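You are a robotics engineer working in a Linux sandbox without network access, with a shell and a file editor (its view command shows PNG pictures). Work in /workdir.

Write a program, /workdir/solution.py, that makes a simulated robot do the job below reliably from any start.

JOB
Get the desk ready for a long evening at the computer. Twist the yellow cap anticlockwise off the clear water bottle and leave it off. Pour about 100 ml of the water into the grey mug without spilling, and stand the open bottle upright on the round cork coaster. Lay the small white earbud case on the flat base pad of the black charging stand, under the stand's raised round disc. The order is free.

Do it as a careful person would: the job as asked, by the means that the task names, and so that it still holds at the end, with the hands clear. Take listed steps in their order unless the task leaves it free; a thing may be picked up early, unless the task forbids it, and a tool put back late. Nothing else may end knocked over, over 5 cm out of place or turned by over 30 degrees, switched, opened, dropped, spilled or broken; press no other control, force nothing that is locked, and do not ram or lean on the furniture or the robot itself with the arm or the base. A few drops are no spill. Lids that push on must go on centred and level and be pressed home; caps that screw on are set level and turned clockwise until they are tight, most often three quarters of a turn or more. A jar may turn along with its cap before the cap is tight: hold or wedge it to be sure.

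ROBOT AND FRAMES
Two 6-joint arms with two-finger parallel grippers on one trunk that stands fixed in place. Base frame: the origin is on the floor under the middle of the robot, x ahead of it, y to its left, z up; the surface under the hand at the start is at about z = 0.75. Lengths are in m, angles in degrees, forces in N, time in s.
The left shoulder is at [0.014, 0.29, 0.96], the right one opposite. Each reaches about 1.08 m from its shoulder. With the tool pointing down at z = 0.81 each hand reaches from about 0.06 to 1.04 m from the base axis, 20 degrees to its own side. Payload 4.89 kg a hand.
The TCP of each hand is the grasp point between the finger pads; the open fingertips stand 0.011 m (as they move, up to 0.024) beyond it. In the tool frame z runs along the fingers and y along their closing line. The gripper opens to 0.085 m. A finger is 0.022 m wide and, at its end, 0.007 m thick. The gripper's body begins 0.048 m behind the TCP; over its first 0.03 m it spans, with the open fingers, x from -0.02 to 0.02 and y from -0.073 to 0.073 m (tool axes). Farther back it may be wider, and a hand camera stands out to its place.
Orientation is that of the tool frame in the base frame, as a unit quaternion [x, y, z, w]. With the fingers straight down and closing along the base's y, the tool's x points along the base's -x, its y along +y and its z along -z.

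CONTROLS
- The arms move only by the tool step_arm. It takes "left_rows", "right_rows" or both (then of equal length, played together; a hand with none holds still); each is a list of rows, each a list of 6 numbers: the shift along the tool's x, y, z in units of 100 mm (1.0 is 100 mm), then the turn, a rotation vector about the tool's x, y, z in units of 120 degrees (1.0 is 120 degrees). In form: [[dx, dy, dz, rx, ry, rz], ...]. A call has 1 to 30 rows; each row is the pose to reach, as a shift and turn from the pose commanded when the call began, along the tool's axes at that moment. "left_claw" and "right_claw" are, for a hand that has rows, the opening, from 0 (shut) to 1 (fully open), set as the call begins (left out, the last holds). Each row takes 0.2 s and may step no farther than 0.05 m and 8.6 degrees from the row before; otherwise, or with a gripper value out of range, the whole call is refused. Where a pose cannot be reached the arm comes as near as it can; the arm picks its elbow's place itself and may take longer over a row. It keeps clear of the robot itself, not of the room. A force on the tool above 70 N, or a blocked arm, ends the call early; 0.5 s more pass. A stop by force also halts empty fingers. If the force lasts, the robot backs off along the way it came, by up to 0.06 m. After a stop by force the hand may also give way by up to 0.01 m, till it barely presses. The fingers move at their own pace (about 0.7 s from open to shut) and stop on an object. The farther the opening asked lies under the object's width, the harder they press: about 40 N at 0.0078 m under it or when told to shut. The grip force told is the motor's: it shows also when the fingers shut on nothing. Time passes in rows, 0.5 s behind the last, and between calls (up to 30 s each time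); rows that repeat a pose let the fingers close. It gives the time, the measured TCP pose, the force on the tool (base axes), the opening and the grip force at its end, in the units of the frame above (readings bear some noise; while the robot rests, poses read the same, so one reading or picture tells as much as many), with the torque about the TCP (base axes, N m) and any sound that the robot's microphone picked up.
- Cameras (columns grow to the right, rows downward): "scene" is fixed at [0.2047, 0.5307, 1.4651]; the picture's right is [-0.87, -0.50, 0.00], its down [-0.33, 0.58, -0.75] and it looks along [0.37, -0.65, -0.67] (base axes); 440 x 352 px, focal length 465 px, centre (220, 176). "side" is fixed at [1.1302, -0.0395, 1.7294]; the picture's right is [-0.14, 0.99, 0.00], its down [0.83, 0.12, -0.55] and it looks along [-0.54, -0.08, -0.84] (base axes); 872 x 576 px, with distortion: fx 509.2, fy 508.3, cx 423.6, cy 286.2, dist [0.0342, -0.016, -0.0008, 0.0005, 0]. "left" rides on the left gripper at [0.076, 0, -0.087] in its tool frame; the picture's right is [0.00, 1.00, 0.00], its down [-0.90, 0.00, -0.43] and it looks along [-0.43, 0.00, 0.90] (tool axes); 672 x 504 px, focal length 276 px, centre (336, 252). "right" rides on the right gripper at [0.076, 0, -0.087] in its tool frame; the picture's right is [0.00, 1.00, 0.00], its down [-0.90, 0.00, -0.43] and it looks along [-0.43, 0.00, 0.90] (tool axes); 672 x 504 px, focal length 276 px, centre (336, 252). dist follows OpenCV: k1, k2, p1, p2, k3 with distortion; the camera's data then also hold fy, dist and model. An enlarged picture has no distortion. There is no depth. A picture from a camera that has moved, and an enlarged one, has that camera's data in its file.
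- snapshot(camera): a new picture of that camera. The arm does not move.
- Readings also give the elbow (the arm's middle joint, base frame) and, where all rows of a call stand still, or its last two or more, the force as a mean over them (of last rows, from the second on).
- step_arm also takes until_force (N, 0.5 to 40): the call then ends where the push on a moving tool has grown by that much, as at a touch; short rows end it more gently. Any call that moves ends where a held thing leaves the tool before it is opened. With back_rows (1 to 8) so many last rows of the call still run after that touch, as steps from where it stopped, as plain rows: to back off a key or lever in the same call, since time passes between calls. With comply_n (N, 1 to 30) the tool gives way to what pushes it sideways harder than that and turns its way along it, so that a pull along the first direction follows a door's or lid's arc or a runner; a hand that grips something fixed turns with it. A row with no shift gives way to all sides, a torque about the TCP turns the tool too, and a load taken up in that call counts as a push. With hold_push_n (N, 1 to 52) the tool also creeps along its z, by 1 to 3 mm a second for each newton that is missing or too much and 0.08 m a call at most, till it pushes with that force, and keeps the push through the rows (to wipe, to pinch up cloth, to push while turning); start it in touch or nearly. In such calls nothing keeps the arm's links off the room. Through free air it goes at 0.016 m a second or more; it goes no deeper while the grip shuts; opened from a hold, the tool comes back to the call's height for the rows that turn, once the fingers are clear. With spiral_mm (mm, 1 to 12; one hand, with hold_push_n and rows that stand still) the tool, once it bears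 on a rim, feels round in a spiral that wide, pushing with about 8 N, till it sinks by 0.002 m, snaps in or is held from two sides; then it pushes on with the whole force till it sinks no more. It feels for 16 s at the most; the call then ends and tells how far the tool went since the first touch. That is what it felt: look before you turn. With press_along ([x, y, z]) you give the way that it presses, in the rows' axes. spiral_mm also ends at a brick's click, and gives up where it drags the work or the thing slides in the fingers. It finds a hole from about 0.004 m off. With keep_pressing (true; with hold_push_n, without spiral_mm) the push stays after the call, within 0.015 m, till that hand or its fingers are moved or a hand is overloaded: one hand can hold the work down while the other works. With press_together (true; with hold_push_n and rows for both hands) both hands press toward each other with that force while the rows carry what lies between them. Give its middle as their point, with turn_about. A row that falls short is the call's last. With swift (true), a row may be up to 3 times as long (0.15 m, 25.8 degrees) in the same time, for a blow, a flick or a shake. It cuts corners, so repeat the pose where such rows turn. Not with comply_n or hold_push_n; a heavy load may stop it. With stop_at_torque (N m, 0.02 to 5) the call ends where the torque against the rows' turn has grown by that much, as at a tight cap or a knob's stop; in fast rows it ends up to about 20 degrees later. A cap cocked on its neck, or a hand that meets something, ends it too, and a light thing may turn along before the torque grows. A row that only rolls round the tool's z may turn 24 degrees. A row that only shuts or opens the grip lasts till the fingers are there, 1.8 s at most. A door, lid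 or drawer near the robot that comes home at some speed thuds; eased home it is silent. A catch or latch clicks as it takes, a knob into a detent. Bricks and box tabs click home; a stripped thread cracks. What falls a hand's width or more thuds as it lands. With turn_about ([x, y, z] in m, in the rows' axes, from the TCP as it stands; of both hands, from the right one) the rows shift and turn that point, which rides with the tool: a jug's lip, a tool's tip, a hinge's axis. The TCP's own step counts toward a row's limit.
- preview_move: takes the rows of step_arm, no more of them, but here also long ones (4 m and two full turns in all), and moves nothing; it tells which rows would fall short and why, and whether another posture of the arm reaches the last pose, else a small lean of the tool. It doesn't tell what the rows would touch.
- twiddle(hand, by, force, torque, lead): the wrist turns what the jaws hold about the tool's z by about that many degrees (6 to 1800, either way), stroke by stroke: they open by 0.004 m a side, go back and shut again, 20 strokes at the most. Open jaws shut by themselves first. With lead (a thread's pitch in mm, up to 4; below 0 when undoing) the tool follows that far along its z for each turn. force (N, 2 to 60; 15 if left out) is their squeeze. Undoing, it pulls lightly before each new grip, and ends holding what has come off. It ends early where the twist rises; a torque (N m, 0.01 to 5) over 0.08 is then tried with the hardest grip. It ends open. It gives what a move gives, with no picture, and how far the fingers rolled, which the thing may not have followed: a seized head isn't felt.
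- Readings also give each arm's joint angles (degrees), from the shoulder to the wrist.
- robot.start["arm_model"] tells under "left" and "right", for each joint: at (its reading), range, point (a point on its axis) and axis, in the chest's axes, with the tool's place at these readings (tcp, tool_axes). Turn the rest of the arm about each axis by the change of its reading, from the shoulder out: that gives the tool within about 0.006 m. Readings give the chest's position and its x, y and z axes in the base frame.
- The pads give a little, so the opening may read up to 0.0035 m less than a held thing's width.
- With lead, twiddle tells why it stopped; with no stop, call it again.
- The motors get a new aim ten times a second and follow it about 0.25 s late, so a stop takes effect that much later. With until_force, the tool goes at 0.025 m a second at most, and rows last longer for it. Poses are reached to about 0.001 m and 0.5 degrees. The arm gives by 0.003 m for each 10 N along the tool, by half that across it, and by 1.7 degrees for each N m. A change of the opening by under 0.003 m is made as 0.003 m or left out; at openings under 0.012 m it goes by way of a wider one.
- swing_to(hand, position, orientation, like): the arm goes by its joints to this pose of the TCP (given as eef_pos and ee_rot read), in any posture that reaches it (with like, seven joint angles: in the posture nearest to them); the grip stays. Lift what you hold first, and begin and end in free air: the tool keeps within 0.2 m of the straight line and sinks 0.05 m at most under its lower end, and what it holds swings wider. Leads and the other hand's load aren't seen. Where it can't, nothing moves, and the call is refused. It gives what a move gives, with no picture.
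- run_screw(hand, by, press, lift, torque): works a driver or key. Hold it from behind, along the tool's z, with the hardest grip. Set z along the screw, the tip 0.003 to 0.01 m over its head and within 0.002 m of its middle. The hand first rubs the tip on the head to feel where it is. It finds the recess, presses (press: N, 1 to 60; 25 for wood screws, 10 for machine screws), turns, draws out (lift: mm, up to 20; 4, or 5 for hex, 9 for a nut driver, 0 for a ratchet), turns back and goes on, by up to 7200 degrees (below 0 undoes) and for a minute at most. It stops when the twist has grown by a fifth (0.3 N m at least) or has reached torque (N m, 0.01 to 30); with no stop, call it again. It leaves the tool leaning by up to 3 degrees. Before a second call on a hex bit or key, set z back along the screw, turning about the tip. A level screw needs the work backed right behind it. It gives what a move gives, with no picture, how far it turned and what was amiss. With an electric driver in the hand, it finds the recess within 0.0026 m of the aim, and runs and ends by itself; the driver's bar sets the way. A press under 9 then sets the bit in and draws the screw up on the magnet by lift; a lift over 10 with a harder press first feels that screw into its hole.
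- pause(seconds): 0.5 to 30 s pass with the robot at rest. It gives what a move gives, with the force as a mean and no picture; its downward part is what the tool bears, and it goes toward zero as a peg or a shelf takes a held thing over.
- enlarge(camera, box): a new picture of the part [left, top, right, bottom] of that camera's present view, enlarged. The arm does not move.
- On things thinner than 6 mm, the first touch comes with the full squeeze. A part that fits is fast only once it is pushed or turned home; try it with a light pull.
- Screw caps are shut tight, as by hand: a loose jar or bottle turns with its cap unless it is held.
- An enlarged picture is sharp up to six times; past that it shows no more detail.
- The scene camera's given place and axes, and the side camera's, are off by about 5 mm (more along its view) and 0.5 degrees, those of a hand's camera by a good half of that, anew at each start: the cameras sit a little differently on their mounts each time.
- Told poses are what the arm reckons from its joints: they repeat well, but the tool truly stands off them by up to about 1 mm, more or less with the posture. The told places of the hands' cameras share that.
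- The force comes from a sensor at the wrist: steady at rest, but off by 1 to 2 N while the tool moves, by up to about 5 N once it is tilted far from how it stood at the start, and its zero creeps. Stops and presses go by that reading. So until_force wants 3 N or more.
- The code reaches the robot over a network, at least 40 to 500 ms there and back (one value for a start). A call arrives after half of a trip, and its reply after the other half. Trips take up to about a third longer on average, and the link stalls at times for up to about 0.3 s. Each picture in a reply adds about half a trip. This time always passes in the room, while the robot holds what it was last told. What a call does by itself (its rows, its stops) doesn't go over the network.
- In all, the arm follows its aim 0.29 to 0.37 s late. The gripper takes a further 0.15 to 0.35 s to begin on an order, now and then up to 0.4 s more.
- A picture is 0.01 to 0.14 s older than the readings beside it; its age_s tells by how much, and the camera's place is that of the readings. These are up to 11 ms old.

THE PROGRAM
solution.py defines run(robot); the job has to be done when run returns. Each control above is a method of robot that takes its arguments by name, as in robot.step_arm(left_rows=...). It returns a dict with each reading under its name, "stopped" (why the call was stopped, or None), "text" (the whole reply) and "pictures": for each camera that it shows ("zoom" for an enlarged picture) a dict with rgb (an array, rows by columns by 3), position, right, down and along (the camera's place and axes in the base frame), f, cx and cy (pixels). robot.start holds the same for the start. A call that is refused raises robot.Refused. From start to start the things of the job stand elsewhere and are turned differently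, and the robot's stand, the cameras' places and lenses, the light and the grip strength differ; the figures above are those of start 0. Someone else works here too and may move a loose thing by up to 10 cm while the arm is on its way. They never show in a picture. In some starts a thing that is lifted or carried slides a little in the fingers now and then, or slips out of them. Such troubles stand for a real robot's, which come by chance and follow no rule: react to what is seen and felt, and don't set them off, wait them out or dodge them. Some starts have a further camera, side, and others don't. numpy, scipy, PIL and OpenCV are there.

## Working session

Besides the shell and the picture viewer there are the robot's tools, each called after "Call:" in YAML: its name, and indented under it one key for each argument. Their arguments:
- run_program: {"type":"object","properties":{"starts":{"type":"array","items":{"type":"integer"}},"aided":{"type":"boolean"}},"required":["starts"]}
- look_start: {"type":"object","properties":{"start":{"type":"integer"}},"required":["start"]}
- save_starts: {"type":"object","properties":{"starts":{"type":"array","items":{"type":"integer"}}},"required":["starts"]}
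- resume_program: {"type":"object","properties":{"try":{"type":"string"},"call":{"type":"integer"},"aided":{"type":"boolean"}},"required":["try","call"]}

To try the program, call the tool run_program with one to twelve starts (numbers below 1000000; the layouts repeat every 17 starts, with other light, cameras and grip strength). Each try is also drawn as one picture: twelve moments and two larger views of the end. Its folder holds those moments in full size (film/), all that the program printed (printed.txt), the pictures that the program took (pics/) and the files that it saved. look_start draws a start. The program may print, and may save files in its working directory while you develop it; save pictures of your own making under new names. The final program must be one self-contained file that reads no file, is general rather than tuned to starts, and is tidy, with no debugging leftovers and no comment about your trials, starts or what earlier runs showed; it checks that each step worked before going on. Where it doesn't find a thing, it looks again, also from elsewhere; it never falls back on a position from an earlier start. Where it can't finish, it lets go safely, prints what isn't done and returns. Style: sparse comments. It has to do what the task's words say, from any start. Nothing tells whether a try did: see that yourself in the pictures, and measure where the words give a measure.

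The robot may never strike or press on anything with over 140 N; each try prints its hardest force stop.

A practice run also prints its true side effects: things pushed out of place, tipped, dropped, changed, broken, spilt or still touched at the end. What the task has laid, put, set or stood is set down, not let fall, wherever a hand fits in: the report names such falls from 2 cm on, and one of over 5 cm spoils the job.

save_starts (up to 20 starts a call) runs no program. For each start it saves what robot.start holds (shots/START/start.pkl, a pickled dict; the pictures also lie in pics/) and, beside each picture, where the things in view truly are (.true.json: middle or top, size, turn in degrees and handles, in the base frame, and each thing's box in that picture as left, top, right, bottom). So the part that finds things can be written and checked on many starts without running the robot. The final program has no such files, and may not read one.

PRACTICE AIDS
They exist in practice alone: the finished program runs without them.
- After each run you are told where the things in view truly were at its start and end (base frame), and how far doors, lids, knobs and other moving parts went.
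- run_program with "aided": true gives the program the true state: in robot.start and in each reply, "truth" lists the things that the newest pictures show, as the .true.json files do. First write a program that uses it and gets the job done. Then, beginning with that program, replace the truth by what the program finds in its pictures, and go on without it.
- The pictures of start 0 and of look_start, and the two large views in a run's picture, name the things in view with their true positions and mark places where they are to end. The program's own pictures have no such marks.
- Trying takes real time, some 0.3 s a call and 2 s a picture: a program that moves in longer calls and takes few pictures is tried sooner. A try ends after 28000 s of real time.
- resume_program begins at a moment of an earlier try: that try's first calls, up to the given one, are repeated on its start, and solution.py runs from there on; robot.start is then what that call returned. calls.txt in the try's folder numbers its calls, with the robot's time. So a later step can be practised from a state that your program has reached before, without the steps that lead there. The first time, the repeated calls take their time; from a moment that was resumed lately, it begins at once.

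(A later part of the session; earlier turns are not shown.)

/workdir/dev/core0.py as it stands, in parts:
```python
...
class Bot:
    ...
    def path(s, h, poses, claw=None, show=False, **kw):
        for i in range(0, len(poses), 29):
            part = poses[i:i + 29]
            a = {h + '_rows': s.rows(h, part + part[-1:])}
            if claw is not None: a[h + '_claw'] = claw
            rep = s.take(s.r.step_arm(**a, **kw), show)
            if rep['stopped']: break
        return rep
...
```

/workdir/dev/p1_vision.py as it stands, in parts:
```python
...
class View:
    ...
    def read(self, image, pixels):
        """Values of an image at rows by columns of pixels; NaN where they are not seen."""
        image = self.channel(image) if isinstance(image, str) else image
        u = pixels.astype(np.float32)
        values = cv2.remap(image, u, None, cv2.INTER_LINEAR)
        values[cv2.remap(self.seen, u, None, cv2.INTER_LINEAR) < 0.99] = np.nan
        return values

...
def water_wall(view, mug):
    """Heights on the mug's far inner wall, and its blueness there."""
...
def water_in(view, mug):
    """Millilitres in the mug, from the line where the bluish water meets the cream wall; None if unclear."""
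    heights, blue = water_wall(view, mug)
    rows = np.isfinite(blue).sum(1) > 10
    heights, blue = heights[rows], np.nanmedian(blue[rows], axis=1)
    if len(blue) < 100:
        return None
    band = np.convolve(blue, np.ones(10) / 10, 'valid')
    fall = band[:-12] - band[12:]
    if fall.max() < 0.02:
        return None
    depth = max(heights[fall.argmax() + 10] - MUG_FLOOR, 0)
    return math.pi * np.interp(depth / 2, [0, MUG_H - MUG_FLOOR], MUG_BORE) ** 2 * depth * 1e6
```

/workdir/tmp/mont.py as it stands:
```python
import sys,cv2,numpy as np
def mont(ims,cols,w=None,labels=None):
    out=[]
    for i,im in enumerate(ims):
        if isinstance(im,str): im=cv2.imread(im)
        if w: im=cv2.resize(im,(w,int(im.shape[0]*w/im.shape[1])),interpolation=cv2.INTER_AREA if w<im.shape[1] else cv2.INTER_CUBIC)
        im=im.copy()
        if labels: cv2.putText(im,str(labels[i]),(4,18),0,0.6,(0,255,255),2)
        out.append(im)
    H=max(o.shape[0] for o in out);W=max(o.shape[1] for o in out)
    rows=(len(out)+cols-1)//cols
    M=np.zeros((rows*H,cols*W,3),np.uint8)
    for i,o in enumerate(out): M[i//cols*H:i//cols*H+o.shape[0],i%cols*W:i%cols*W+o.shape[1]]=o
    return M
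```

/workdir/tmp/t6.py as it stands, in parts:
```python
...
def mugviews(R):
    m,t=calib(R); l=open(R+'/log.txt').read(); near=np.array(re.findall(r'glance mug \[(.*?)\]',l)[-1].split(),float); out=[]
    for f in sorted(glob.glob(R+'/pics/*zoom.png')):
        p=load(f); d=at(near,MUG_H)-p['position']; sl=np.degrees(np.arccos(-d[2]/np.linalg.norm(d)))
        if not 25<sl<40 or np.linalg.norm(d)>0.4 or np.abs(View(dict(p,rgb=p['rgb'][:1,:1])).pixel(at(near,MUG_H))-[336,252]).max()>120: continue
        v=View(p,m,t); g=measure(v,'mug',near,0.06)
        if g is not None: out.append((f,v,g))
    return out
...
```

```bash
cd /workdir; sed -n 1,330p dev/p3_job.py
```

```text
# ---------------------------------------------------------------- looking

RIGHT_REST = np.array([0.45, -0.42, 1.2, 0, 90, 180])
# Before and after the left wrist is turned over.
LEFT_REST = {1: np.array([0.33, 0.42, 1.25, -180, 90, 0]), -1: np.array([0.52, 0.38, 1.29, -10, 0, 0])}
SURVEY = [(0.52, -0.42, 1.2, -15), (0.72, -0.22, 1.15, 10), (0.68, -0.12, 1.18, 120), (0.56, 0.13, 1.17, 25),
          (0.52, -0.14, 1.2, 0)]
# height looked at, distance, half the width in view, and slants of the view to try
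SIGHTS = {'bottle': (CAP_TOP, 0.22, 0.05, (8, 20, 35, 48)), 'cap': (CAP_H, 0.32, 0.06, (8, 25, 40)),
          'mug': (MUG_H, 0.29, 0.085, (10, 20, 30)), 'coaster': (0, 0.38, 0.085, (10, 25, 35, 45, 52)),
          'case': (CASE_H, 0.34, 0.07, (8, 18, 30)), 'stand': (0.06, 0.4, 0.1, (42, 48))}


class Eye:
    """The right hand's camera."""

    def __init__(self, robot, desk, arm):
        self.robot, self.desk, self.arm = robot, desk, arm
        self.mount = self.tint = None
        self.views, self.last, self.capped = [], None, True

    def snapshot(self):
        return self.robot.snapshot(camera='right')['pictures']['right']

    def survey(self):
        pictures = []
        wobble = np.random.uniform(-1, 1, 4) * [0.03, 0.05, 0.02, 15] * bool(self.views)
        for x, y, z, yaw in SURVEY + wobble:
            pose = np.array([x, y, z, yaw, 90, 180])
            if self.arm.route(pose) is not None:
                self.arm.travel(pose, step=0.045)
                pictures.append(self.snapshot())
        if not pictures:
            raise Stuck('the desk could not be looked over')
        if self.mount is None:
            self.mount, self.tint = calibrate(pictures + [self.robot.start['pictures']['right']]), desk_tint(pictures)
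            log('mount', self.mount, self.tint)  # dbg
        self.views = [View(p, self.mount, self.tint) for p in pictures]

    def zoom(self, point, half):
        """An enlarged view round a point; None if the point is out of the picture."""
        x, y, z = (point - self.arm.position - self.arm.axes @ EYE) @ self.arm.axes @ EYE_AXES
        middle = np.array([x, y]) / max(z, 0.01) * FOCAL + np.array(FRAME) / 2
        if (middle < 10).any() or (middle > np.array(FRAME) - 10).any():
            return None
        size = np.array([4 / 3, 1]) * half * FOCAL / z
        box = np.r_[np.maximum(middle - size, 0), np.minimum(middle + size, FRAME)]
        picture = self.robot.enlarge(camera='right', box=[int(v) for v in box])['pictures']['zoom']
        self.last = View(picture, self.mount, self.tint)
        return self.last

    def viewpoint(self, name, near, slants=None, towards=None, avoid=()):
        """A pose within reach from which the camera has a free view of a place; None if there is none."""
        height, distance, half, usual = SIGHTS[name]
        point, arm = at(near, height), self.arm
        radial = arm.radial(point)
        towards = radial if towards is None else towards
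        blockers = [b for b in (*avoid, arm.other.bodies([arm.other.pose])) if b is not None]
        for farther, slant, turn in product((1, 1.25, 1.55), slants or usual, (0, 25, -25, 50, -50, 80, -80)):
            yaw, dip = radial + wrap(towards + turn - radial), min(90, 130 - slant)
            eye = point - farther * distance * aim(yaw, 90 - slant)[:, 2]
            pose = np.r_[eye - aim(yaw, dip, 180) @ EYE, yaw, dip, 180]
            sight = np.c_[np.linspace(eye, point, 12), np.linspace(0, 0.4 * half, 12)][:-3]
            free = min(self.desk.room(sight, (name, 'top', 'clutter', 'coaster')).min(),
                       *(between(sight, b).min() for b in blockers), 1)
            if free > 0 and arm.room([pose], avoid=avoid)[0] > 0.03 and arm.route(pose) is not None:
                return pose
        return None

    def go(self, name, near, slants=None, avoid=()):
        pose = self.viewpoint(name, near, slants, avoid=avoid)
        if pose is not None:
            self.arm.travel(pose, step=0.045)
        return pose is not None

    def look_of(self, name):
        return 'neck' if name == 'bottle' and not self.capped else name

    def glance(self, name, near):
        """Measures a thing from where the camera is."""
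        height, _, half, _ = SIGHTS[name]
        view = self.zoom(at(near, height), half)
        place = None if view is None else measure(view, self.look_of(name), near, half)
        log('glance', name, near[:2], place)  # dbg
        return place

    def guesses(self, name):
        look = 'puck' if name == 'stand' else self.look_of(name)
        near = self.desk.places.get(name)
        if near is not None:
            yield near, None
            view = View(self.snapshot(), self.mount, self.tint)
            yield from ((place[1:], None) for place in spot(view, look, near)[:2])
            yield near, (25, 35, 45)
        for fresh in (near is not None, True):
            if fresh:
                self.survey()
            yield from ((place, None) for place in candidates(self.views, look)[:3])

    def find(self, name):
        """Looks closely at a thing, searching farther afield when it isn't where it was."""
        for guess, slants in self.guesses(name):
            for _ in range(2):
                if not self.go(name, guess, slants):
                    break
                guess, before = self.glance(name, guess), guess
                if guess is None:
                    break
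                if apart(guess, before) < (0.06 if name == 'stand' else 0.025):
                    self.desk.places[name] = guess
                    if name == 'mug':
                        self.desk.handle = handle_bearing([self.last], guess)
                    return guess
        self.desk.places.pop(name, None)
        raise Stuck(f'the {name} was not found')


# ---------------------------------------------------------------- the job

WANTED_ML, ENOUGH_ML = 100, 88
GRIP_H, BOTTLE_GRIP = 0.09, 0.061
CAP_GRIP_H, CASE_GRIP_H, CASE_DIP = CAP_H + 0.013, 0.0255, 50
CASE_LOAD = np.array([(0, y, 0.013, 0.018) for y in (-0.012, 0.012)])
CAP_LOAD = np.array([(0, 0, 0.016, 0.017)])
# What the bottle can hold at a tilt, and where its lip then goes: over the rim, and short of the mug's middle.
HOLDS_TILT, HOLDS_ML = zip((45, 482), (55, 478), (65, 467), (70, 449), (74, 424), (78, 379), (82, 304), (90, 126),
                           (94, 51), (98, 10), (104, 0))
LIP_TILT, LIP_OVER, LIP_SHORT = zip((0, 0.14, 0.1), (25, 0.125, 0.045), (45, 0.09, 0.012), (60, 0.058, 0.009),
                                    (70, 0.042, 0.009), (80, 0.03, 0.009), (90, 0.024, 0.009), (104, 0.022, 0.009))


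def pour_pose(mug, yaw, side, lift, tilt):
    ahead = side * heading(yaw - 90)
    over = np.interp(tilt, LIP_TILT, LIP_OVER) + lift * np.interp(tilt, [0, 16, 25, 70], [0, 1, 1, 0])
    lip = at(mug, MUG_H + over) - np.interp(tilt, LIP_TILT, LIP_SHORT) * ahead
    axes = aim(yaw, 0, side * tilt)
    return np.r_[lip - axes @ [BOTTLE_H - GRIP_H, side * NECK_R, 0], yaw, 0, side * tilt]


def side_approach(place, height, yaw):
    """The left hand's way to a bottle: above and behind it, behind it, round it."""
    grasp = np.r_[at(place, height + GRIP_H), yaw, 0, 0]
    behind = shifted(grasp, 0.02 * UP - 0.042 * heading(yaw))
    return [shifted(behind, 0.16 * UP), behind, grasp]


class Job:
    def __init__(self, robot):
        self.robot, self.desk = robot, Desk()
        self.left, self.right = Arm(robot, self.desk, 'left'), Arm(robot, self.desk, 'right')
        self.left.other, self.right.other = self.right, self.left
        self.eye = Eye(robot, self.desk, self.right)
        self.troubles = (Stuck, robot.Refused)
        self.poured = 0.0
        self.pouring = None

    def look_round(self):
        desk, eye, arm = self.desk, self.eye, self.left
        arm.move(np.r_[arm.pose[:2], LEFT_REST[1][2:]], 0.04)
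        arm.travel(LEFT_REST[1], step=0.045)
        eye.survey()
        clutter, desk.front = clutter_map(eye.views)
        desk.set_clutter(clutter)
        for name in ('bottle', 'mug', 'coaster', 'case'):
            for place in candidates(eye.views, name)[:1]:
                desk.places[name] = place[:3]
                desk.claim(name)
        log('survey', desk.front, desk.places)  # dbg
        for name in ('stand', 'coaster'):
            with suppress(Stuck):
                self.find(name)

    def find(self, name):
        first = name not in self.desk.places
        place = self.eye.find(name)
        if first or name == 'case':
            self.desk.claim(name)
        return place

    def rest_right(self):
        self.right.travel(RIGHT_REST, step=0.045)

    def put_down(self, pose, name):
        """Lowers what the right hand holds from just over the pose till it touches, and opens."""
        arm = self.right
        if not arm.feel(shifted(pose, -0.008 * UP)):
            log('no touch')  # dbg
        log('put', name, arm.position - pose[:3], arm.force, arm.width)  # dbg
        arm.move(shifted(arm.pose, 0.0005 * UP))
        arm.grip(arm.width + 0.02)
        arm.load = NO_LOAD
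        self.desk.places[name] = np.r_[pose[:2], pose[3] + 90]

    def put_aside(self, name, height, dip):
        """Lays what the right hand holds on a free spot of the desk."""
        arm = self.right
        for place in self.desk.free_spots(arm.position, (('bottle', 0.08), ('mug', 0.1), ('coaster', 0.09),
                                                         ('case', 0.11)))[:120]:
            end = np.r_[at(place, height), arm.radial(place), dip, 180]
            above = shifted(end, 0.015 * UP)
            if arm.room([above], ('top',), arm.width + 0.02)[0] > 0.02 and arm.route(above) is not None:
                arm.travel(above)
                self.put_down(end, name)
                return arm.move(shifted(end, 0.1 * UP))
        raise Stuck(f'there is no free spot for the {name}')

    # The water

    def best_side(self, place, height):
        """The roomiest way for the left hand to a bottle standing at the place."""
        arm, options = self.left, []
        for yaw in range(-100, 70, 5):
            stages = side_approach(place, height, yaw)
            room = arm.room([stages[0]] + line(stages, 0.045), ('bottle', 'arm'), OPEN, NO_LOAD).min()
            options.append((min(room, 0.03) - 1e-4 * abs(yaw - arm.radial(place) - 10), room, stages))
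        _, room, stages = max(options, key=lambda option: option[0])
        log('side', room, stages[-1])  # dbg
        if room < 0.003:
            raise Stuck('the left hand has no room there')
        return stages

    def turn_left_wrist_over(self):
        """With the wrist turned over, a level hand can work close to the desk."""
        arm = self.left
        for height in (1.3, 1.25, 1.34):
            if arm.flip > 0:
                arm.travel(np.array([0.36, 0.06, height, -110, 0, 0]), step=0.045)
                with suppress(self.robot.Refused):
                    arm.swing(np.array([0.526, 0.06, height, -70, 0, 0]), -1)
        if arm.flip > 0:
            raise Stuck('the left wrist could not be turned over')

    def holds_bottle(self):
        return len(self.left.load) > 0 and abs(self.left.width - BOTTLE_GRIP) < 0.006

    def take_bottle(self):
        arm, eye = self.left, self.eye
        for _ in range(4):
            bottle = self.find('bottle')
            self.rest_right()
            self.turn_left_wrist_over()
            stages = self.best_side(bottle, 0)
            arm.grip(OPEN)
            arm.travel(stages[0])
            if not eye.go('bottle', bottle, (20, 30, 40), [arm.bodies([stages[0]] + line(stages, 0.045))]):
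                raise Stuck('the bottle cannot be watched')
            for k, stage in enumerate(stages):
                if k and (arm.feel(stage, 5, 0.005) if k == 2 else arm.move(stage)):
                    break
                seen = eye.glance('bottle', bottle)
                if seen is None or apart(seen, bottle) > 0.008:
                    break
            else:
                self.robot.snapshot(camera='left')  # dbg
                if abs(arm.grip(0) - BOTTLE_GRIP) < 0.006:
                    arm.load = bottle_spheres(GRIP_H)
                    self.robot.snapshot(camera='left')  # dbg
                    return
                arm.grip(OPEN)
            arm.follow(line([arm.pose] + stages[:k][::-1]))
            self.rest_right()
            arm.travel(LEFT_REST[-1])
        raise Stuck('the bottle could not be gripped')

    def twist_cap_off(self, bottle):
        arm = self.right
        pose = np.r_[at(bottle, CAP_TOP - CAP_H + CAP_GRIP_H), arm.radial(bottle) - 60, 90, 180]
        if arm.solve(shifted(pose, 0.05 * UP + 0.01 * heading(arm.radial(bottle)))) is None:
            self.rest_right()
            self.stand_aside(at(bottle) - 0.2 * heading(arm.radial(bottle)))
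            raise Stuck('the cap was out of reach')
        arm.grip(0.052)
        arm.travel(shifted(pose, 0.05 * UP))
        if not arm.feel(pose, 6, 0.005):
            for _ in range(3):
                reply = arm.note(self.robot.twiddle(hand='right', by=-900, force=30, torque=2, lead=-3))
                log(reply['stopped'], reply['text'][-250:], arm.angles, arm.width)  # dbg
                if 'come off' in reply['text']:
                    break
            arm.pose = np.r_[arm.position, arm.angles[0] - arm.angles[6], 90, 180]
            if abs(arm.width - 2 * CAP_R) < 0.004:
                arm.grip(0)
                if not arm.feel(shifted(arm.pose, 0.025 * UP), 10, 0.005):
                    arm.load, self.eye.capped = CAP_LOAD, False
                    return self.put_aside('cap', CAP_GRIP_H, 90)
        arm.grip(0.052)
        arm.move(shifted(arm.pose, 0.05 * UP))

    def uncap(self):
        for tries_left in (3, 2, 1, 0):
            self.right.grip(OPEN)
            bottle = self.find('bottle')
            self.eye.capped = cap_is_on(self.eye.last, bottle)
            if not self.eye.capped:
                return
            if tries_left:
                self.twist_cap_off(bottle)
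        raise Stuck('the cap did not come off')

    def plan_pour(self, mug):
        """Chooses from where to pour, and from where the camera sees into the mug meanwhile."""
        arm, options, plans = self.left, [], []
        for yaw, side, lift in product(range(-110, 40, 6), (1, -1), (0, 0.035)):
            poses = [pour_pose(mug, yaw, side, lift, tilt) for tilt in range(0, 105, 8)]
            room = arm.room(poses, ('arm',))
            cost = 1e-4 * abs(yaw - arm.radial(mug)) + 0.1 * lift + 0.002 * (side < 0)
            if room.min() > 0.004:
                options.append((room.min() + np.minimum(room, 0.03).mean() - cost, (mug, yaw, side, lift), poses))
        for score, pouring, poses in sorted(options, key=lambda option: -option[0]):
            way = arm.route(poses[0], margin=0.012)
            here, arm.pose = arm.pose, poses[0]
            watch = way and self.eye.viewpoint('mug', mug, (28,), pouring[1] + 90 * pouring[2], [arm.bodies(poses)])
            arm.pose = here
            if watch is not None:
                far = np.linalg.norm(watch[:3] - at(mug, MUG_H))
                plans.append((score - 0.15 * max(corner[2] for corner in way) - 0.1 * far, pouring, watch))
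            if len(plans) == 16:
                break
        if not plans:
            raise Stuck('there is no room to pour')
        log('pour plan', max(plans, key=lambda plan: plan[0]))  # dbg
        return max(plans, key=lambda plan: plan[0])[1:]

    def tilt(self, goal, turn):
        arm = self.left
        now = abs(arm.pose[5])
        tilts = np.linspace(now, goal, math.ceil(abs(goal - now) / turn) + 1)[1:]
        arm.follow([pour_pose(*self.pouring, tilt) for tilt in tilts])
```

```bash
cd /workdir; sed -n 331,800p dev/p3_job.py
```

```text
    def read_mug(self, mug):
        """Updates what has been poured; false if the mug or its water isn't seen as expected."""
        seen = self.eye.glance('mug', mug)
        if seen is None or apart(seen, mug) > 0.006:
            return False
        water = water_in(self.eye.last, seen)
        log('water', self.left.tilted(), water, self.left.pose[5])  # dbg
        if water is not None:
            self.poured = water
        return water is not None

    def lift_bottle(self):
        if self.desk.places.pop('bottle', None) is not None:
            self.left.move(shifted(self.left.pose, 0.02 * UP), 0.007)

    def carry(self, goal):
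        self.lift_bottle()
        self.left.travel(goal, margin=0.012, step=0.02)
        self.robot.snapshot(camera='left')  # dbg
        if not self.holds_bottle():
            raise Stuck('the bottle slipped')

    def pour(self):
        arm = self.left
        for _ in range(3):
            mug = self.find('mug')
            self.rest_right()
            self.lift_bottle()
            self.pouring, watch = self.plan_pour(mug)
            self.carry(pour_pose(*self.pouring, 0))
            self.right.travel(watch, step=0.045)
            tilt = HOLDS_TILT[0]
            while self.read_mug(mug) and self.poured < WANTED_ML - 6 and tilt < HOLDS_TILT[-1]:
                if arm.pose[5]:
                    more = 35 if self.poured < 4 else 0.7 * (WANTED_ML - self.poured)
                    tilt = arm.tilted()
                    holds = np.interp(tilt, HOLDS_TILT, HOLDS_ML) - more
                    tilt = max(np.interp(holds, HOLDS_ML[::-1], HOLDS_TILT[::-1]), tilt + 0.2)
                self.tilt(tilt, 2 if arm.pose[5] else 4)
                arm.rest(3)
            self.tilt(0, 5)
            if self.read_mug(mug) and self.poured > ENOUGH_ML:
                return
        raise Stuck(f'the mug holds about {self.poured:.0f} ml')

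    def stand_bottle(self):
        coaster = self.desk.places['coaster'] if 'coaster' in self.desk.places else self.find('coaster')
        for _ in range(4):
            end = self.best_side(coaster, COASTER_H)[-1]
            self.rest_right()
            self.carry(shifted(end, 0.015 * UP))
            coaster = self.find('coaster')
            if apart(coaster, end) < 0.006:
                self.rest_right()
                return self.lower_bottle(end)
        raise Stuck('the coaster was not under the bottle')

    def stand_aside(self, near):
        """Stands the bottle on a free spot of the desk."""
        self.lift_bottle()
        for place in self.desk.free_spots(near)[:60:3]:
            try:
                end = self.best_side(place, 0)[-1]
            except Stuck:
                continue
            self.carry(shifted(end, 0.015 * UP))
            return self.lower_bottle(end)
        raise Stuck('there is no free spot for the bottle')

    def lower_bottle(self, end):
        self.left.feel(shifted(end, -0.012 * UP))
        log('stood', self.left.position - end[:3], self.left.force)  # dbg
        self.release_bottle()

    def release_bottle(self):
        arm = self.left
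        arm.grip(OPEN)
        self.robot.snapshot(camera='left')  # dbg
        arm.load = NO_LOAD
        self.desk.places['bottle'] = np.r_[arm.pose[:2], 0]
        above, behind, _ = side_approach(arm.pose, arm.pose[2] - DESK - GRIP_H, arm.pose[3])
        arm.move(behind, 0.01)
        arm.move(above)
        arm.travel(LEFT_REST[-1])

    def bottle_on_coaster(self):
        bottle, coaster = self.find('bottle'), self.find('coaster')
        log('bottle on coaster', bottle, coaster)  # dbg
        return apart(bottle, coaster) < 0.014

    def serve_water(self):
        for tries_left in (2, 1, 0):
            if not self.holds_bottle():
                if self.poured > ENOUGH_ML and self.bottle_on_coaster():
                    return
                if not tries_left:
                    raise Stuck('the bottle is not on the coaster')
                self.find('mug')
                self.take_bottle()
            if self.poured <= ENOUGH_ML:
                if 'bottle' in self.desk.places:
                    self.uncap()
                self.pour()
            self.stand_bottle()

    # The earbud case

    def case_grasp(self, case, dip, sides):
        """The roomiest grasp as (room, pose, opening); sides are turns from closing along the case's length."""
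        arm, options = self.right, []
        for side in sides:
            turn = wrap(case[2] + 90 + side - arm.radial(case))
            opening = (CASE_W if side % 180 else CASE_L) + 0.016
            pose = np.r_[at(case, CASE_GRIP_H), arm.radial(case) + turn, dip, 180]
            pose[:3] -= heading(pose[3]) * (0.003 if dip < 90 else 0)
            if abs(turn) < (150 if dip == 90 else 110):
                room = arm.room(line([shifted(pose, 0.1 * UP), pose]), ('top', 'case'), opening, NO_LOAD).min()
                options.append((min(room, 0.02) - abs(turn) * 1e-5, pose, opening))
        return max(options, key=lambda option: option[0], default=(-1, None, None))

    def pick_case(self, pose, opening):
        """True once the case is in the hand."""
        arm, case = self.right, self.desk.places['case']
        arm.grip(opening)
        arm.travel(shifted(pose, 0.1 * UP))
        for height in (0.035, 0):
            view = self.eye.zoom(at(case, CASE_H), 0.06)
            if view is None or not case_lies(view, case):
                log('case not there')  # dbg
                break
            if height:
                arm.move(shifted(pose, height * UP))
                continue
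            if arm.feel(pose, 6, 0.005) and arm.position[2] > pose[2] + 0.004:
                break
            if abs(arm.grip(0) - (opening - 0.018)) < 0.005:
                arm.load = CASE_LOAD
                log('case held', arm.width)  # dbg
                self.eye.snapshot()  # dbg
                arm.move(shifted(pose, 0.02 * UP), 0.01)
                del self.desk.places['case']
                return True
            log('case width', arm.width)  # dbg
            arm.grip(opening)
        arm.move(shifted(pose, 0.1 * UP))
        return False

    def move_case_clear(self, case):
        """Lifts the case from above to a spot where it can be taken aslant."""
        arm = self.right
        room, pose, opening = self.case_grasp(case, 90, (0, 90, 180, 270))
        log('upright grasp', room, pose, opening)  # dbg
        if room < -0.004:
            raise Stuck('there is no room for the fingers round the case')
        ends = []
        for spot_ in self.desk.free_spots(case)[:150:3]:
            for turn in (0, 40, -40):
                place = np.r_[spot_[:2], arm.radial(spot_) + turn + 90]
                end = np.r_[at(place, CASE_GRIP_H), pose[3] + wrap(place[2] - case[2], 180), 90, 180]
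                room = min(self.case_grasp(place, CASE_DIP, (0, 180))[0],
                           arm.room([end], ('top', 'case'), opening)[0])
                ends.append((min(room, 0.018) - 0.02 * apart(place, case), end))
        if not ends:
            raise Stuck('there is no free spot for the case')
        end = max(ends, key=lambda option: option[0])[1]
        if self.pick_case(pose, opening):
            arm.travel(shifted(end, 0.015 * UP), margin=0.012, step=0.025)
            self.put_down(end, 'case')
            arm.move(shifted(end, 0.1 * UP))

    def case_on_pad(self):
        stand = self.find('stand')
        case = case_at_stand(self.eye.last, stand)
        log('on pad', case, stand)  # dbg
        return case is not None and apart(case, stand) < 0.015

    def way_to_pad(self):
        """The right hand's poses in front of the stand, over the pad and on it."""
        stand = self.desk.places['stand']
        for turn in (0, 10, -10, 20, -20):
            ahead = heading(stand[2] + turn)
            end = np.r_[at(stand, PAD_H + CASE_GRIP_H) - 0.003 * ahead, stand[2] + turn, CASE_DIP, 180]
            way = [shifted(end, 0.012 * UP - 0.09 * ahead), shifted(end, 0.012 * UP), end]
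            if self.right.room(way, ('stand', 'case'), OPEN, CASE_LOAD).min() > 0.008:
                return way
        raise Stuck('there is no room in front of the stand')

    def lay_case(self):
        arm = self.right
        self.find('mug')
        if self.case_on_pad():
            return
        before, over, end = self.way_to_pad()
        for _ in range(5):
            case = self.find('case')
            room, pose, opening = self.case_grasp(case, CASE_DIP, (0, 180))
            log('slanted grasp', room, pose)  # dbg
            if room < 0.005:
                self.move_case_clear(case)
            elif self.pick_case(pose, opening):
                break
        else:
            raise Stuck('the case could not be picked up')
        arm.travel(before, margin=0.012, step=0.025)
        self.eye.snapshot()  # dbg
        try:
            if arm.feel(over, 6, 0.005):
                raise Stuck('something is in the way of the pad')
            self.put_down(end, 'case')
            arm.move(over, 0.006)
        finally:
            arm.move(before, 0.012)
        arm.move(shifted(before, 0.1 * UP - 0.03 * heading(before[3])))
        if not self.case_on_pad():
            raise Stuck('the case is not on the pad')

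    # When something goes wrong

    def free_right_hand(self):
        arm = self.right
        name, height = ('case', CASE_GRIP_H) if arm.load is CASE_LOAD else ('cap', CAP_GRIP_H)
        if len(arm.load) and arm.width > 0.02:
            self.put_aside(name, height, arm.pose[4])
        elif len(arm.load):
            arm.load = NO_LOAD
            arm.move(shifted(arm.pose, 0.05 * UP))
            self.desk.places[name] = np.r_[arm.position[:2], 0]
        self.rest_right()
        arm.grip(OPEN)

    def steady_left_hand(self):
        if self.left.pose[5]:
            self.tilt(0, 5)
        if len(self.left.load) and not self.holds_bottle():
            self.release_bottle()

    def free_left_hand(self):
        if self.holds_bottle() and 'bottle' in self.desk.places:
            self.release_bottle()
        elif self.holds_bottle():
            self.stand_aside(self.left.position)

    def recover(self, *steps):
        for step in steps:
            with suppress(*self.troubles):
                step()

    def attempt(self, step):
        """Tries a step a few times; returns why it failed, or None."""
        reason = None
        for _ in range(4):
            try:
                return step()
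            except self.troubles as trouble:
                log('trouble', trouble)  # dbg
                reason = str(trouble)
                self.recover(self.steady_left_hand, self.free_right_hand)
        self.recover(self.free_left_hand)
        return reason


def run(robot):
    job = Job(robot)
    reason = job.attempt(job.look_round)
    if reason:
        print('Nothing is done:', reason)
        return
    job.attempt(job.serve_water)
    case = job.attempt(job.lay_case)
    # Once more, as the bottle or the coaster may have been moved meanwhile.
    water = job.attempt(job.serve_water)
    job.recover(job.free_right_hand)
    if water:
        print('Not done: opening the bottle, pouring and standing it on the coaster;', water)
    if case:
        print('Not done: laying the earbud case on the stand;', case)
    print(f'The mug holds about {job.poured:.0f} ml.')
```

```bash
cd /workdir; cat tmp/s.py; echo ------; cat tmp/t6.py; echo ------; cat tmp/m.py; echo -----; python3 tmp/s.py '013_*'
```

```text
import sys,glob,re
for R in sorted(sum([glob.glob('/workdir/runs/'+a) for a in sys.argv[1:]],[])):
    L=open(R+'/log.txt').read().splitlines()
    w=[l.split()[1:3] for l in L if l.startswith('water ')]
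    print(R.split('/')[-1],' '.join(f"{abs(float(a)):.1f}:{b if b=='None' else round(float(b))}" for a,b in w))
    for l in L:
        if l.startswith('stopped') and 'force on the tool changed' in l: continue
        if l.startswith(('trouble','stopped','no touch','case not','case width')) or (l.startswith('glance') and l.endswith('None')): print('    ',l[:330])
        elif l.startswith('glance'):
            v=[float(x) for x in re.findall(r'-?\d+\.\d*',l)]
            if l.split()[1]!='stand' and ((v[0]-v[2])**2+(v[1]-v[3])**2)**.5>0.02: print('    ',l)
    print('    ',[l.split()[2] for l in L if l.startswith('cap top')],[re.findall(r'-?\d+\.\d*',l)[2] for l in L if l.startswith(('put','stood'))])
------
import sys; sys.path.insert(0,'/workdir/tmp')
from t2 import *
import re
def calib(R):
    l=open(R+'/log.txt').read(); m=re.search(r'mount \[(.*?)\] \[(.*?)\]',l)
    return np.array(m[1].split(),float),np.array(m[2].split(),float)
def mugviews(R):
    m,t=calib(R); l=open(R+'/log.txt').read(); near=np.array(re.findall(r'glance mug \[(.*?)\]',l)[-1].split(),float); out=[]
    for f in sorted(glob.glob(R+'/pics/*zoom.png')):
        p=load(f); d=at(near,MUG_H)-p['position']; sl=np.degrees(np.arccos(-d[2]/np.linalg.norm(d)))
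        if not 25<sl<40 or np.linalg.norm(d)>0.4 or np.abs(View(dict(p,rgb=p['rgb'][:1,:1])).pixel(at(near,MUG_H))-[336,252]).max()>120: continue
        v=View(p,m,t); g=measure(v,'mug',near,0.06)
        if g is not None: out.append((f,v,g))
    return out
def strip(v,g):
    u=v.pixel(at(g,MUG_H)).astype(int); r=int(0.043*v.f/np.linalg.norm(at(g,MUG_H)-v.eye))
    im=cv2.resize(np.clip(v.rgb,0,255).astype(np.uint8)[max(u[1]-r,0):u[1]+r,u[0]-r:u[0]+r,::-1],(360,360))
    h,b=water_wall(v,g); pr=np.nanmedian(b,axis=1)
    pl=np.full((200,360,3),255,np.uint8)
    for z in np.arange(0,0.07,0.01): x=int((z+0.004)/0.079*360); cv2.line(pl,(x,0),(x,200),(200,200,200))
    ok=np.isfinite(pr); pts=np.c_[(h[ok]+0.004)/0.079*360,100-(pr[ok]-np.nanmedian(pr))*600].astype(np.int32); cv2.polylines(pl,[pts],False,(255,0,0))
    cv2.putText(pl,str(water_in(v,g))[:5],(5,20),0,0.7,(0,0,255),2)
    return np.vstack([im,pl])
if __name__=='__main__':
    import warnings; warnings.simplefilter('ignore')
    n=int(sys.argv[1]); rows=[]
    for R in sys.argv[2:]:
        M=mugviews('/workdir/runs/'+R); rows+=[strip(v,g) for f,v,g in M[-n:]]
    while len(rows)%5: rows.append(rows[0]*0)
    cv2.imwrite('/workdir/tmp/a.png',np.vstack([np.hstack(rows[i:i+5]) for i in range(0,len(rows),5)]))
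------
import sys;sys.path.insert(0,'/workdir/tmp')
from mont import *
import os
out,cols,w=sys.argv[1],int(sys.argv[2]),int(sys.argv[3])
fs=sys.argv[4:]
cv2.imwrite(out,mont(fs,cols,w,[os.path.basename(f)[:-4] for f in fs]))
-----
013_start58 0.1:4 45.2:4 74.5:4 77.7:5 81.3:60 82.8:91 83.3:111 0.0:107
     stopped: it has come off its thread and is still held [43.3, 32.7, 0.0, 70.4, 103.7, 89.8, -150.7] 0.0312
     glance stand [ 0.9484 -0.0254] None
     ['1.0', '0.0'] ['-0.0027', '-0.0007', '-0.0003']
013_start59 0.3:2 44.8:2 70.2:2 75.2:2 78.2:2 80.0:31 82.5:68 83.5:96 0.2:98
     stopped: it has come off its thread and is still held [27.7, 16.9, 0.0, 93.5, 110.5, 90.1, -151.8] 0.0315
     ['0.7896533', '0.0'] ['0.0001', '0.0009', '-0.0008']
013_start60 0.0:4 45.0:3 70.3:4 74.9:4 78.1:3 79.8:3 82.0:4 83.5:4 85.0:35 87.0:74 88.1:105 0.2:100
     stopped: it has come off its thread and is still held [21.8, 21.0, 0.0, 87.8, 108.2, 90.1, -151.9] 0.0313
     ['0.8455376', '0.0'] ['-0.002', '0.0001', '-0.0005']
013_start61 0.5:0 44.7:0 70.2:0 75.1:0 78.1:0 80.1:0 81.7:22 84.4:76 85.5:100 0.1:102
     stopped: it has come off its thread and is still held [38.6, 51.2, 0.0, 38.1, 90.0, 89.4, -149.6] 0.0313
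     glance bottle [0.5363 0.0549] None
     glance bottle (np.float64(0.5363339704691276), np.float64(0.054902131275606614)) None
     ['1.0', '0.0'] ['0.0023', '0.0005', '0.0004']
013_start62 0.2:1 44.7:0 70.3:0 75.4:0 77.9:0 79.8:21 82.9:67 83.7:89 84.2:103 0.4:106
     stopped: it has come off its thread and is still held [26.6, 17.9, 0.0, 91.9, 109.6, 89.8, -153.3] 0.0313
     ['0.7865702', '0.0'] ['-0.0023', '0.0006', '0.0004', '0.0001']
013_start63 0.0:0 44.7:0 70.5:0 75.0:0 78.2:0 79.9:0 82.1:0 83.6:18 86.0:57 87.5:96 0.4:96
     stopped: it has come off its thread and is still held [33.1, 31.6, 0.0, 71.9, 103.3, 90.4, -150.5] 0.0314
     ['1.0', '0.0'] ['0.0004', '0.0001', '0.0009']
013_start64 0.3:105 0.3:105
     stopped: it has come off its thread and is still held [16.1, 21.8, 0.0, 86.6, 108.2, 90.1, -151.9] 0.0311
     ['0.8704592', '0.0'] ['0.0002', '0.0008', '-0.0003', '-0.0002']
013_start65 0.1:5 45.1:5 74.7:5 79.4:14 82.9:66 83.8:88 84.3:102 0.3:101
     stopped: it has come off its thread and is still held [28.0, 30.3, 0.0, 73.9, 104.2, 89.9, -150.9] 0.0313
     ['1.0', '0.0'] ['-0.0001', '-0.0001', '0.0009']
013_start66 0.3:5 44.6:5 75.0:5 79.7:5 83.0:6 85.8:62 87.1:98 0.4:93
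     stopped: it has come off its thread and is still held [25.3, 22.0, 0.0, 86.6, 108.8, 90.0, -151.6] 0.0312
     stopped right stopped in row 6 (right hand): the held thing left the tool; the commanded pose is now the measured one [  0.6888  -0.385    0.8348   1.6886  50.     180.    ] [  0.907   -0.0937   0.8045  11.2888  50.     180.    ] [0.4 0.2 0.3] 0.0204
     trouble the right hand stopped: stopped in row 6 (right hand): the held thing left the tool; the commanded pose is now the measured one
     glance case [ 0.66 -0.36] None
     glance case [ 0.66 -0.36] None
     glance case [ 0.878 -0.21 ] None
     glance case [ 0.858 -0.44 ] None
     glance case [ 0.618 -0.468] None
     glance case [ 0.88 -0.21] None
     glance case [ 0.855 -0.442] None
     glance case [0.634 0.346] None
     trouble the case was not found
     glance case [ 0.88 -0.21] None
     glance case [ 0.855 -0.442] None
     glance case [0.634 0.346] None
     glance case [ 0.86  -0.442] None
     glance case [ 0.88  -0.212] None
     glance case [ 0.976 -0.604] None
     trouble the case was not found
     glance case [ 0.86  -0.442] None
     glance case [ 0.88  -0.212] None
     glance case [ 0.976 -0.604] None
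     glance case [ 0.856 -0.442] None
     glance case [ 0.878 -0.21 ] None
     glance case [ 0.992 -0.608] None
     trouble the case was not found
     ['0.8756081', '0.0'] ['0.0005', '0.0106', '0.0006']
013_start67 0.2:7 44.7:2 70.6:6 77.9:4 81.7:30 83.9:66 84.7:88 85.4:108 0.2:107
     stopped: it has come off its thread and is still held [20.6, 24.1, 0.0, 83.6, 107.6, 90.2, -151.3] 0.0311
     case not there
     glance case [ 0.66  -0.081] None
     ['0.91398036', '0.0'] ['-0.0003', '0.0058', '0.0029', '0.0024']
```

```bash
cd /workdir; cat tmp/t2.py | head -30; python3 tmp/t6.py 2 013_start64 013_start67 013_start66 013_start58 013_start65 2>&1 | tail -5
```

```text
import sys; sys.path.insert(0,'/workdir/tmp')
from u import load, mont, glob, json
import time,pickle
exec(open('/workdir/dev/p0_base.py').read()+open('/workdir/dev/p1_vision.py').read())
np.set_printoptions(suppress=True,precision=1,linewidth=200)
def getrun(R):
    import os
    T=json.load(open(R+'/truth.json'))
    pics=[load(f) for f in sorted(glob.glob(R+'/pics/*_right.png'))]
    c=R+'/cal.pkl'
    if not os.path.exists(c): pickle.dump((calibrate(pics),desk_tint(pics)),open(c,'wb'))
    m,tint=pickle.load(open(c,'rb'))
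    V=[View(p,m,tint) for p in pics[1:]]
    tr={'bottle':np.r_[T['lid']['centre'][:2],0],'mug':np.r_[(np.array(T['mug']['centre'])-0.019*heading(T['mug']['yaw']))[:2],0],'coaster':np.r_[T['coaster_top']['top'][:2],0],'case':np.r_[T['earbud case']['centre'][:2],T['earbud case']['yaw']]}
    pad=np.array(T['charging stand base pad_top']['top']); tr['puck']=np.r_[(pad+spin(11)@PUCK)[:2],0]; tr['stand']=np.r_[pad[:2],11]
    return V,tr,T
if __name__=='__main__':
  for R in sorted(glob.glob('/workdir/runs/009_*')):
    V,tr,T=getrun(R); out=[]
    for n in ('bottle','mug','coaster','case','puck'):
        c=candidates(V,n)
        k=[i for i,p in enumerate(c) if apart(p,tr[n])<0.015]
        out.append(f"{n} #{k[0] if k else None}/{len(c)} {apart(c[k[0]],tr[n])*1000 if k else -1:.0f}mm s={c[k[0]][3] if k else 0:.1f} rival={max([p[3] for i,p in enumerate(c) if i not in k]+[0]):.1f}")
    print(R[-2:],' | '.join(out))
```

View /workdir/tmp/a.png

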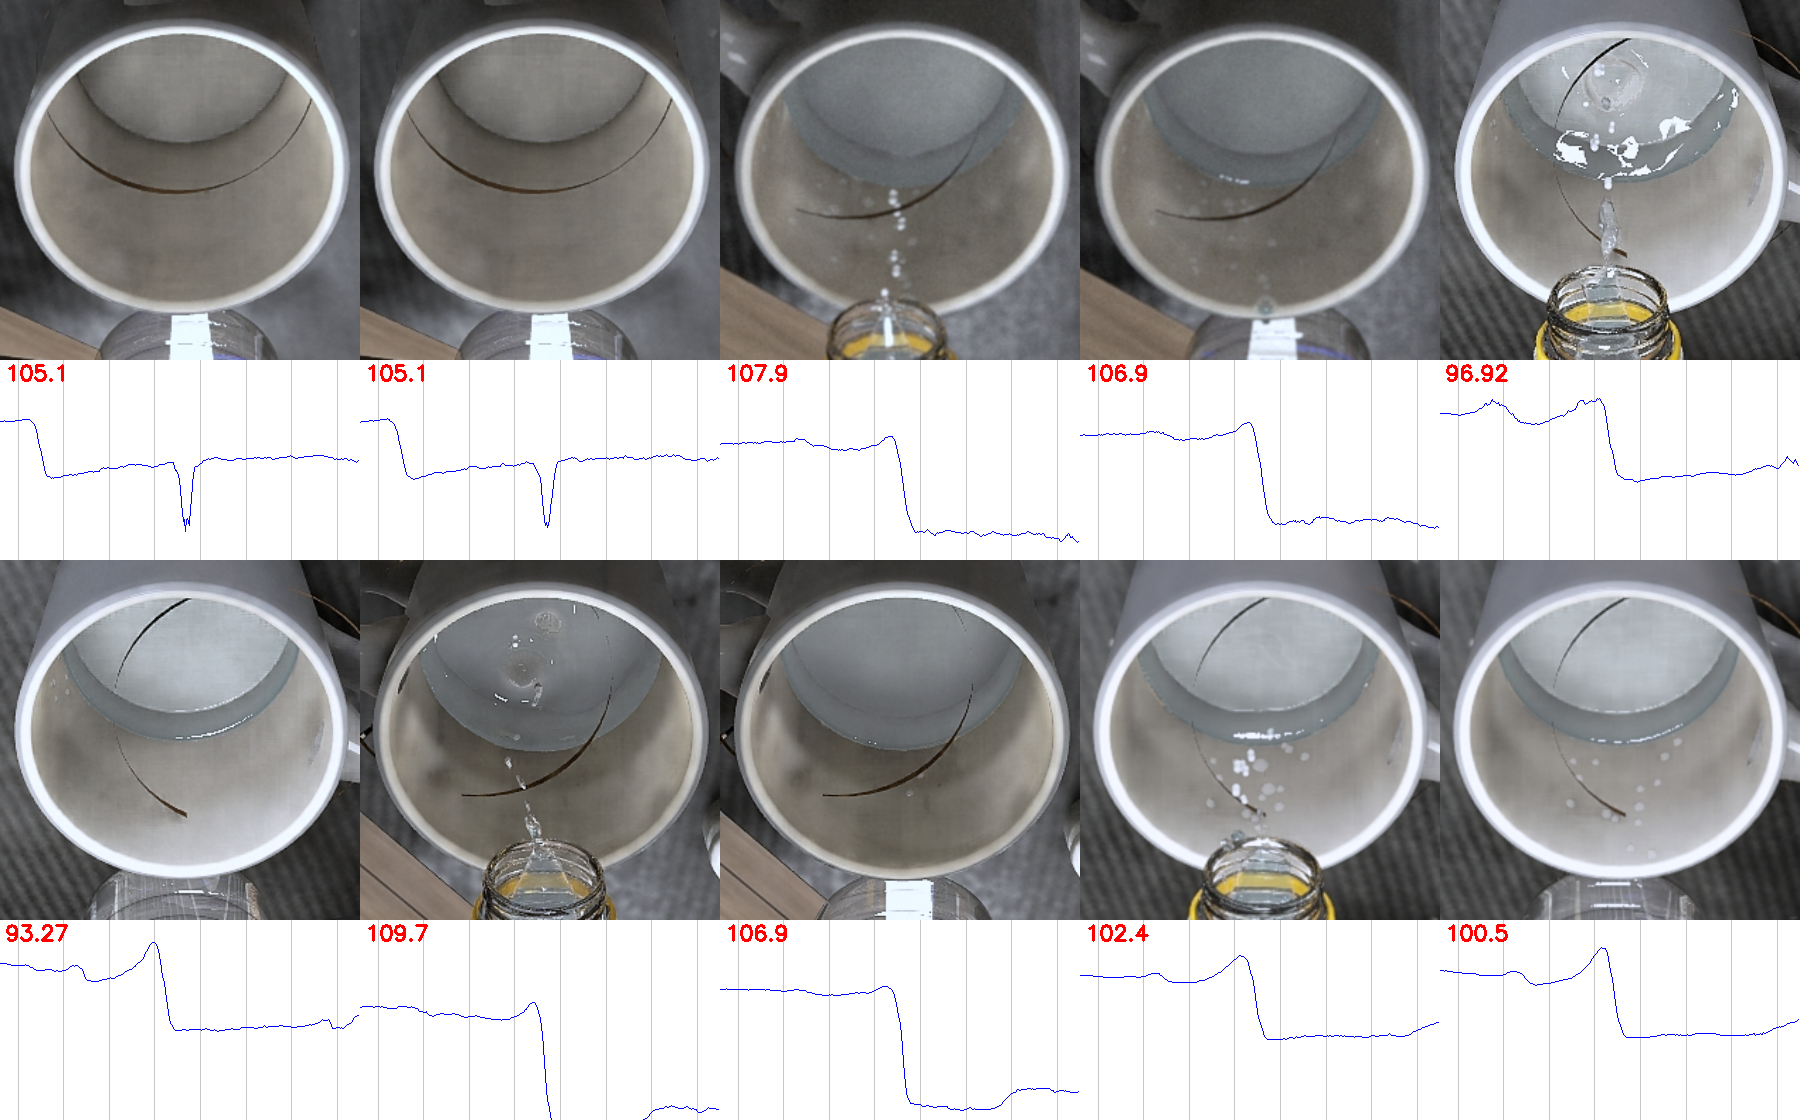

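```bash
cd /workdir; python3 - <<'E'
import re
p='dev/p1_vision.py'; s=open(p).read()
old=s[s.index("    heights, blue = water_wall(view, mug)\n    rows"):s.index("    if len(blue) < 100:")]
new='''    heights, blue = water_wall(view, mug)
    rows = np.isfinite(blue).sum(1) > 10
    # Tea stains are narrow brown lines; the closing wipes them out.
    clean = cv2.morphologyEx(np.nan_to_num(blue, nan=-9).astype(np.float32), cv2.MORPH_CLOSE, np.ones((25, 1), np.uint8))
    heights, blue = heights[rows], np.nanmedian(np.where(np.isfinite(blue), clean, np.nan)[rows], axis=1)
'''
s=s.replace(old,new); open(p,'w').write(s)
E
cat > tmp/t12.py <<'E'
import sys; sys.path.insert(0,'/workdir/tmp')
from t6 import *
import warnings; warnings.simplefilter('ignore')
def steps(v,g):
    heights, blue = water_wall(v,g)
    rows = np.isfinite(blue).sum(1) > 10
    clean = cv2.morphologyEx(np.nan_to_num(blue, nan=-9).astype(np.float32), cv2.MORPH_CLOSE, np.ones((25, 1), np.uint8))
    heights, blue = heights[rows], np.nanmedian(np.where(np.isfinite(blue), clean, np.nan)[rows], axis=1)
    band = np.convolve(blue, np.ones(10) / 10, 'valid'); fall = band[:-12] - band[12:]
    k=fall.argmax(); r=fall[np.abs(np.arange(len(fall))-k)>22].max()
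    return fall.max(), r
for R in sorted(sum([glob.glob('/workdir/runs/'+a) for a in sys.argv[1:]],[])):
    print(R[-11:],' '.join('%.0f(%.2f/%.2f)'%(water_in(v,g) or 0,*steps(v,g)) for f,v,g in mugviews(R)),flush=True)
E
python3 tmp/t12.py '012_*' '013_*'; python3 tmp/s.py '012_*' | grep start
```

```text
012_start52 6(0.07/0.00) 6(0.07/0.00) 4(0.06/0.00) 27(0.12/0.01) 65(0.13/0.01) 91(0.13/0.01) 103(0.13/0.01) 103(0.12/0.01)
012_start53 0(0.08/0.00) 0(0.07/0.00) 1(0.07/0.00) 2(0.07/0.00) 1(0.07/0.00) 21(0.14/0.00) 57(0.15/0.01) 99(0.14/0.01) 102(0.13/0.01) 104(0.14/0.01)
012_start54 4(0.06/0.00) 4(0.06/0.00) 4(0.06/0.00) 5(0.06/0.00) 25(0.07/0.01) 61(0.09/0.00) 107(0.09/0.00) 105(0.10/0.01)
012_start55 1(0.07/0.00) 0(0.06/0.00) 0(0.06/0.00) 0(0.07/0.00) 0(0.06/0.00) 0(0.06/0.00) 30(0.11/0.01) 73(0.12/0.01) 91(0.13/0.01) 93(0.12/0.01) 112(0.12/0.01) 109(0.13/0.01)
012_start56 5(0.07/0.00) 5(0.07/0.00) 5(0.07/0.00) 6(0.07/0.00) 60(0.10/0.01) 98(0.09/0.01) 97(0.11/0.01)
012_start57 5(0.06/0.00) 4(0.05/0.00) 5(0.04/0.00) 5(0.04/0.00) 30(0.05/0.03) 71(0.09/0.00) 95(0.09/0.01) 107(0.10/0.02) 99(0.11/0.01)
013_start58 4(0.06/0.00) 4(0.06/0.00) 4(0.06/0.00) 5(0.15/0.00) 60(0.17/0.01) 91(0.17/0.01) 110(0.16/0.01) 107(0.15/0.00)
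013_start59 2(0.07/0.00) 2(0.06/0.00) 2(0.06/0.00) 1(0.06/0.00) 2(0.07/0.00) 31(0.07/0.03) 68(0.09/0.00) 96(0.09/0.01) 98(0.11/0.02)
013_start60 4(0.08/0.00) 3(0.07/0.00) 4(0.07/0.00) 4(0.07/0.00) 3(0.07/0.00) 3(0.06/0.00) 4(0.07/0.00) 3(0.07/0.00) 36(0.07/0.01) 74(0.09/0.01) 105(0.10/0.01) 100(0.10/0.02)
013_start61 0(0.06/0.00) 0(0.06/0.00) 0(0.06/0.00) 0(0.06/0.00) 0(0.06/0.00) 0(0.06/0.00) 22(0.12/0.01) 76(0.14/0.01) 100(0.14/0.01) 101(0.13/0.01)
013_start62 0(0.07/0.00) 0(0.07/0.00) 0(0.07/0.00) 0(0.07/0.00) 0(0.08/0.00) 20(0.10/0.01) 67(0.12/0.01) 89(0.13/0.01) 103(0.12/0.01) 106(0.12/0.01)
013_start63 0(0.07/0.00) 0(0.06/0.00) 0(0.07/0.00) 0(0.06/0.01) 0(0.07/0.00) 0(0.06/0.00) 0(0.07/0.00) 18(0.11/0.01) 57(0.14/0.01) 96(0.11/0.01) 95(0.13/0.01)
013_start64 0(0.07/0.00) 0(0.07/0.00)
013_start65 5(0.06/0.00) 5(0.05/0.00) 5(0.04/0.00) 13(0.07/0.00) 65(0.09/0.00) 88(0.11/0.01) 101(0.10/0.01) 101(0.11/0.01)
013_start66 5(0.08/0.00) 5(0.06/0.00) 4(0.06/0.00) 5(0.06/0.00) 5(0.08/0.01) 62(0.11/0.00) 97(0.10/0.02) 93(0.11/0.02)
013_start67 6(0.06/0.01) 3(0.05/0.01) 4(0.06/0.01) 4(0.06/0.01) 29(0.10/0.01) 66(0.11/0.01) 87(0.07/0.01) 108(0.11/0.01) 106(0.12/0.01)
012_start52 0.0:6 45.0:7 74.6:4 79.5:27 82.2:65 83.3:91 83.6:103 0.0:103
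012_start53 0.0:1 45.0:0 70.3:2 75.1:3 78.1:2 80.0:14 83.0:56 84.4:93 84.6:108 0.0:104
012_start54 0.0:4 45.0:4 74.8:5 79.6:5 83.0:25 85.3:60 86.6:107 0.0:105
012_start55 0.0:1 45.0:1 70.3:0 75.1:0 78.1:0 80.0:0 81.8:31 84.0:73 84.9:92 85.1:95 85.3:112 0.0:109
012_start56 0.0:6 45.0:5 74.7:5 79.6:6 82.9:60 84.2:99 0.0:98
012_start57 0.0:6 45.0:5 74.7:6 79.5:6 82.9:29 85.1:72 86.0:95 86.2:107 0.0:100
```

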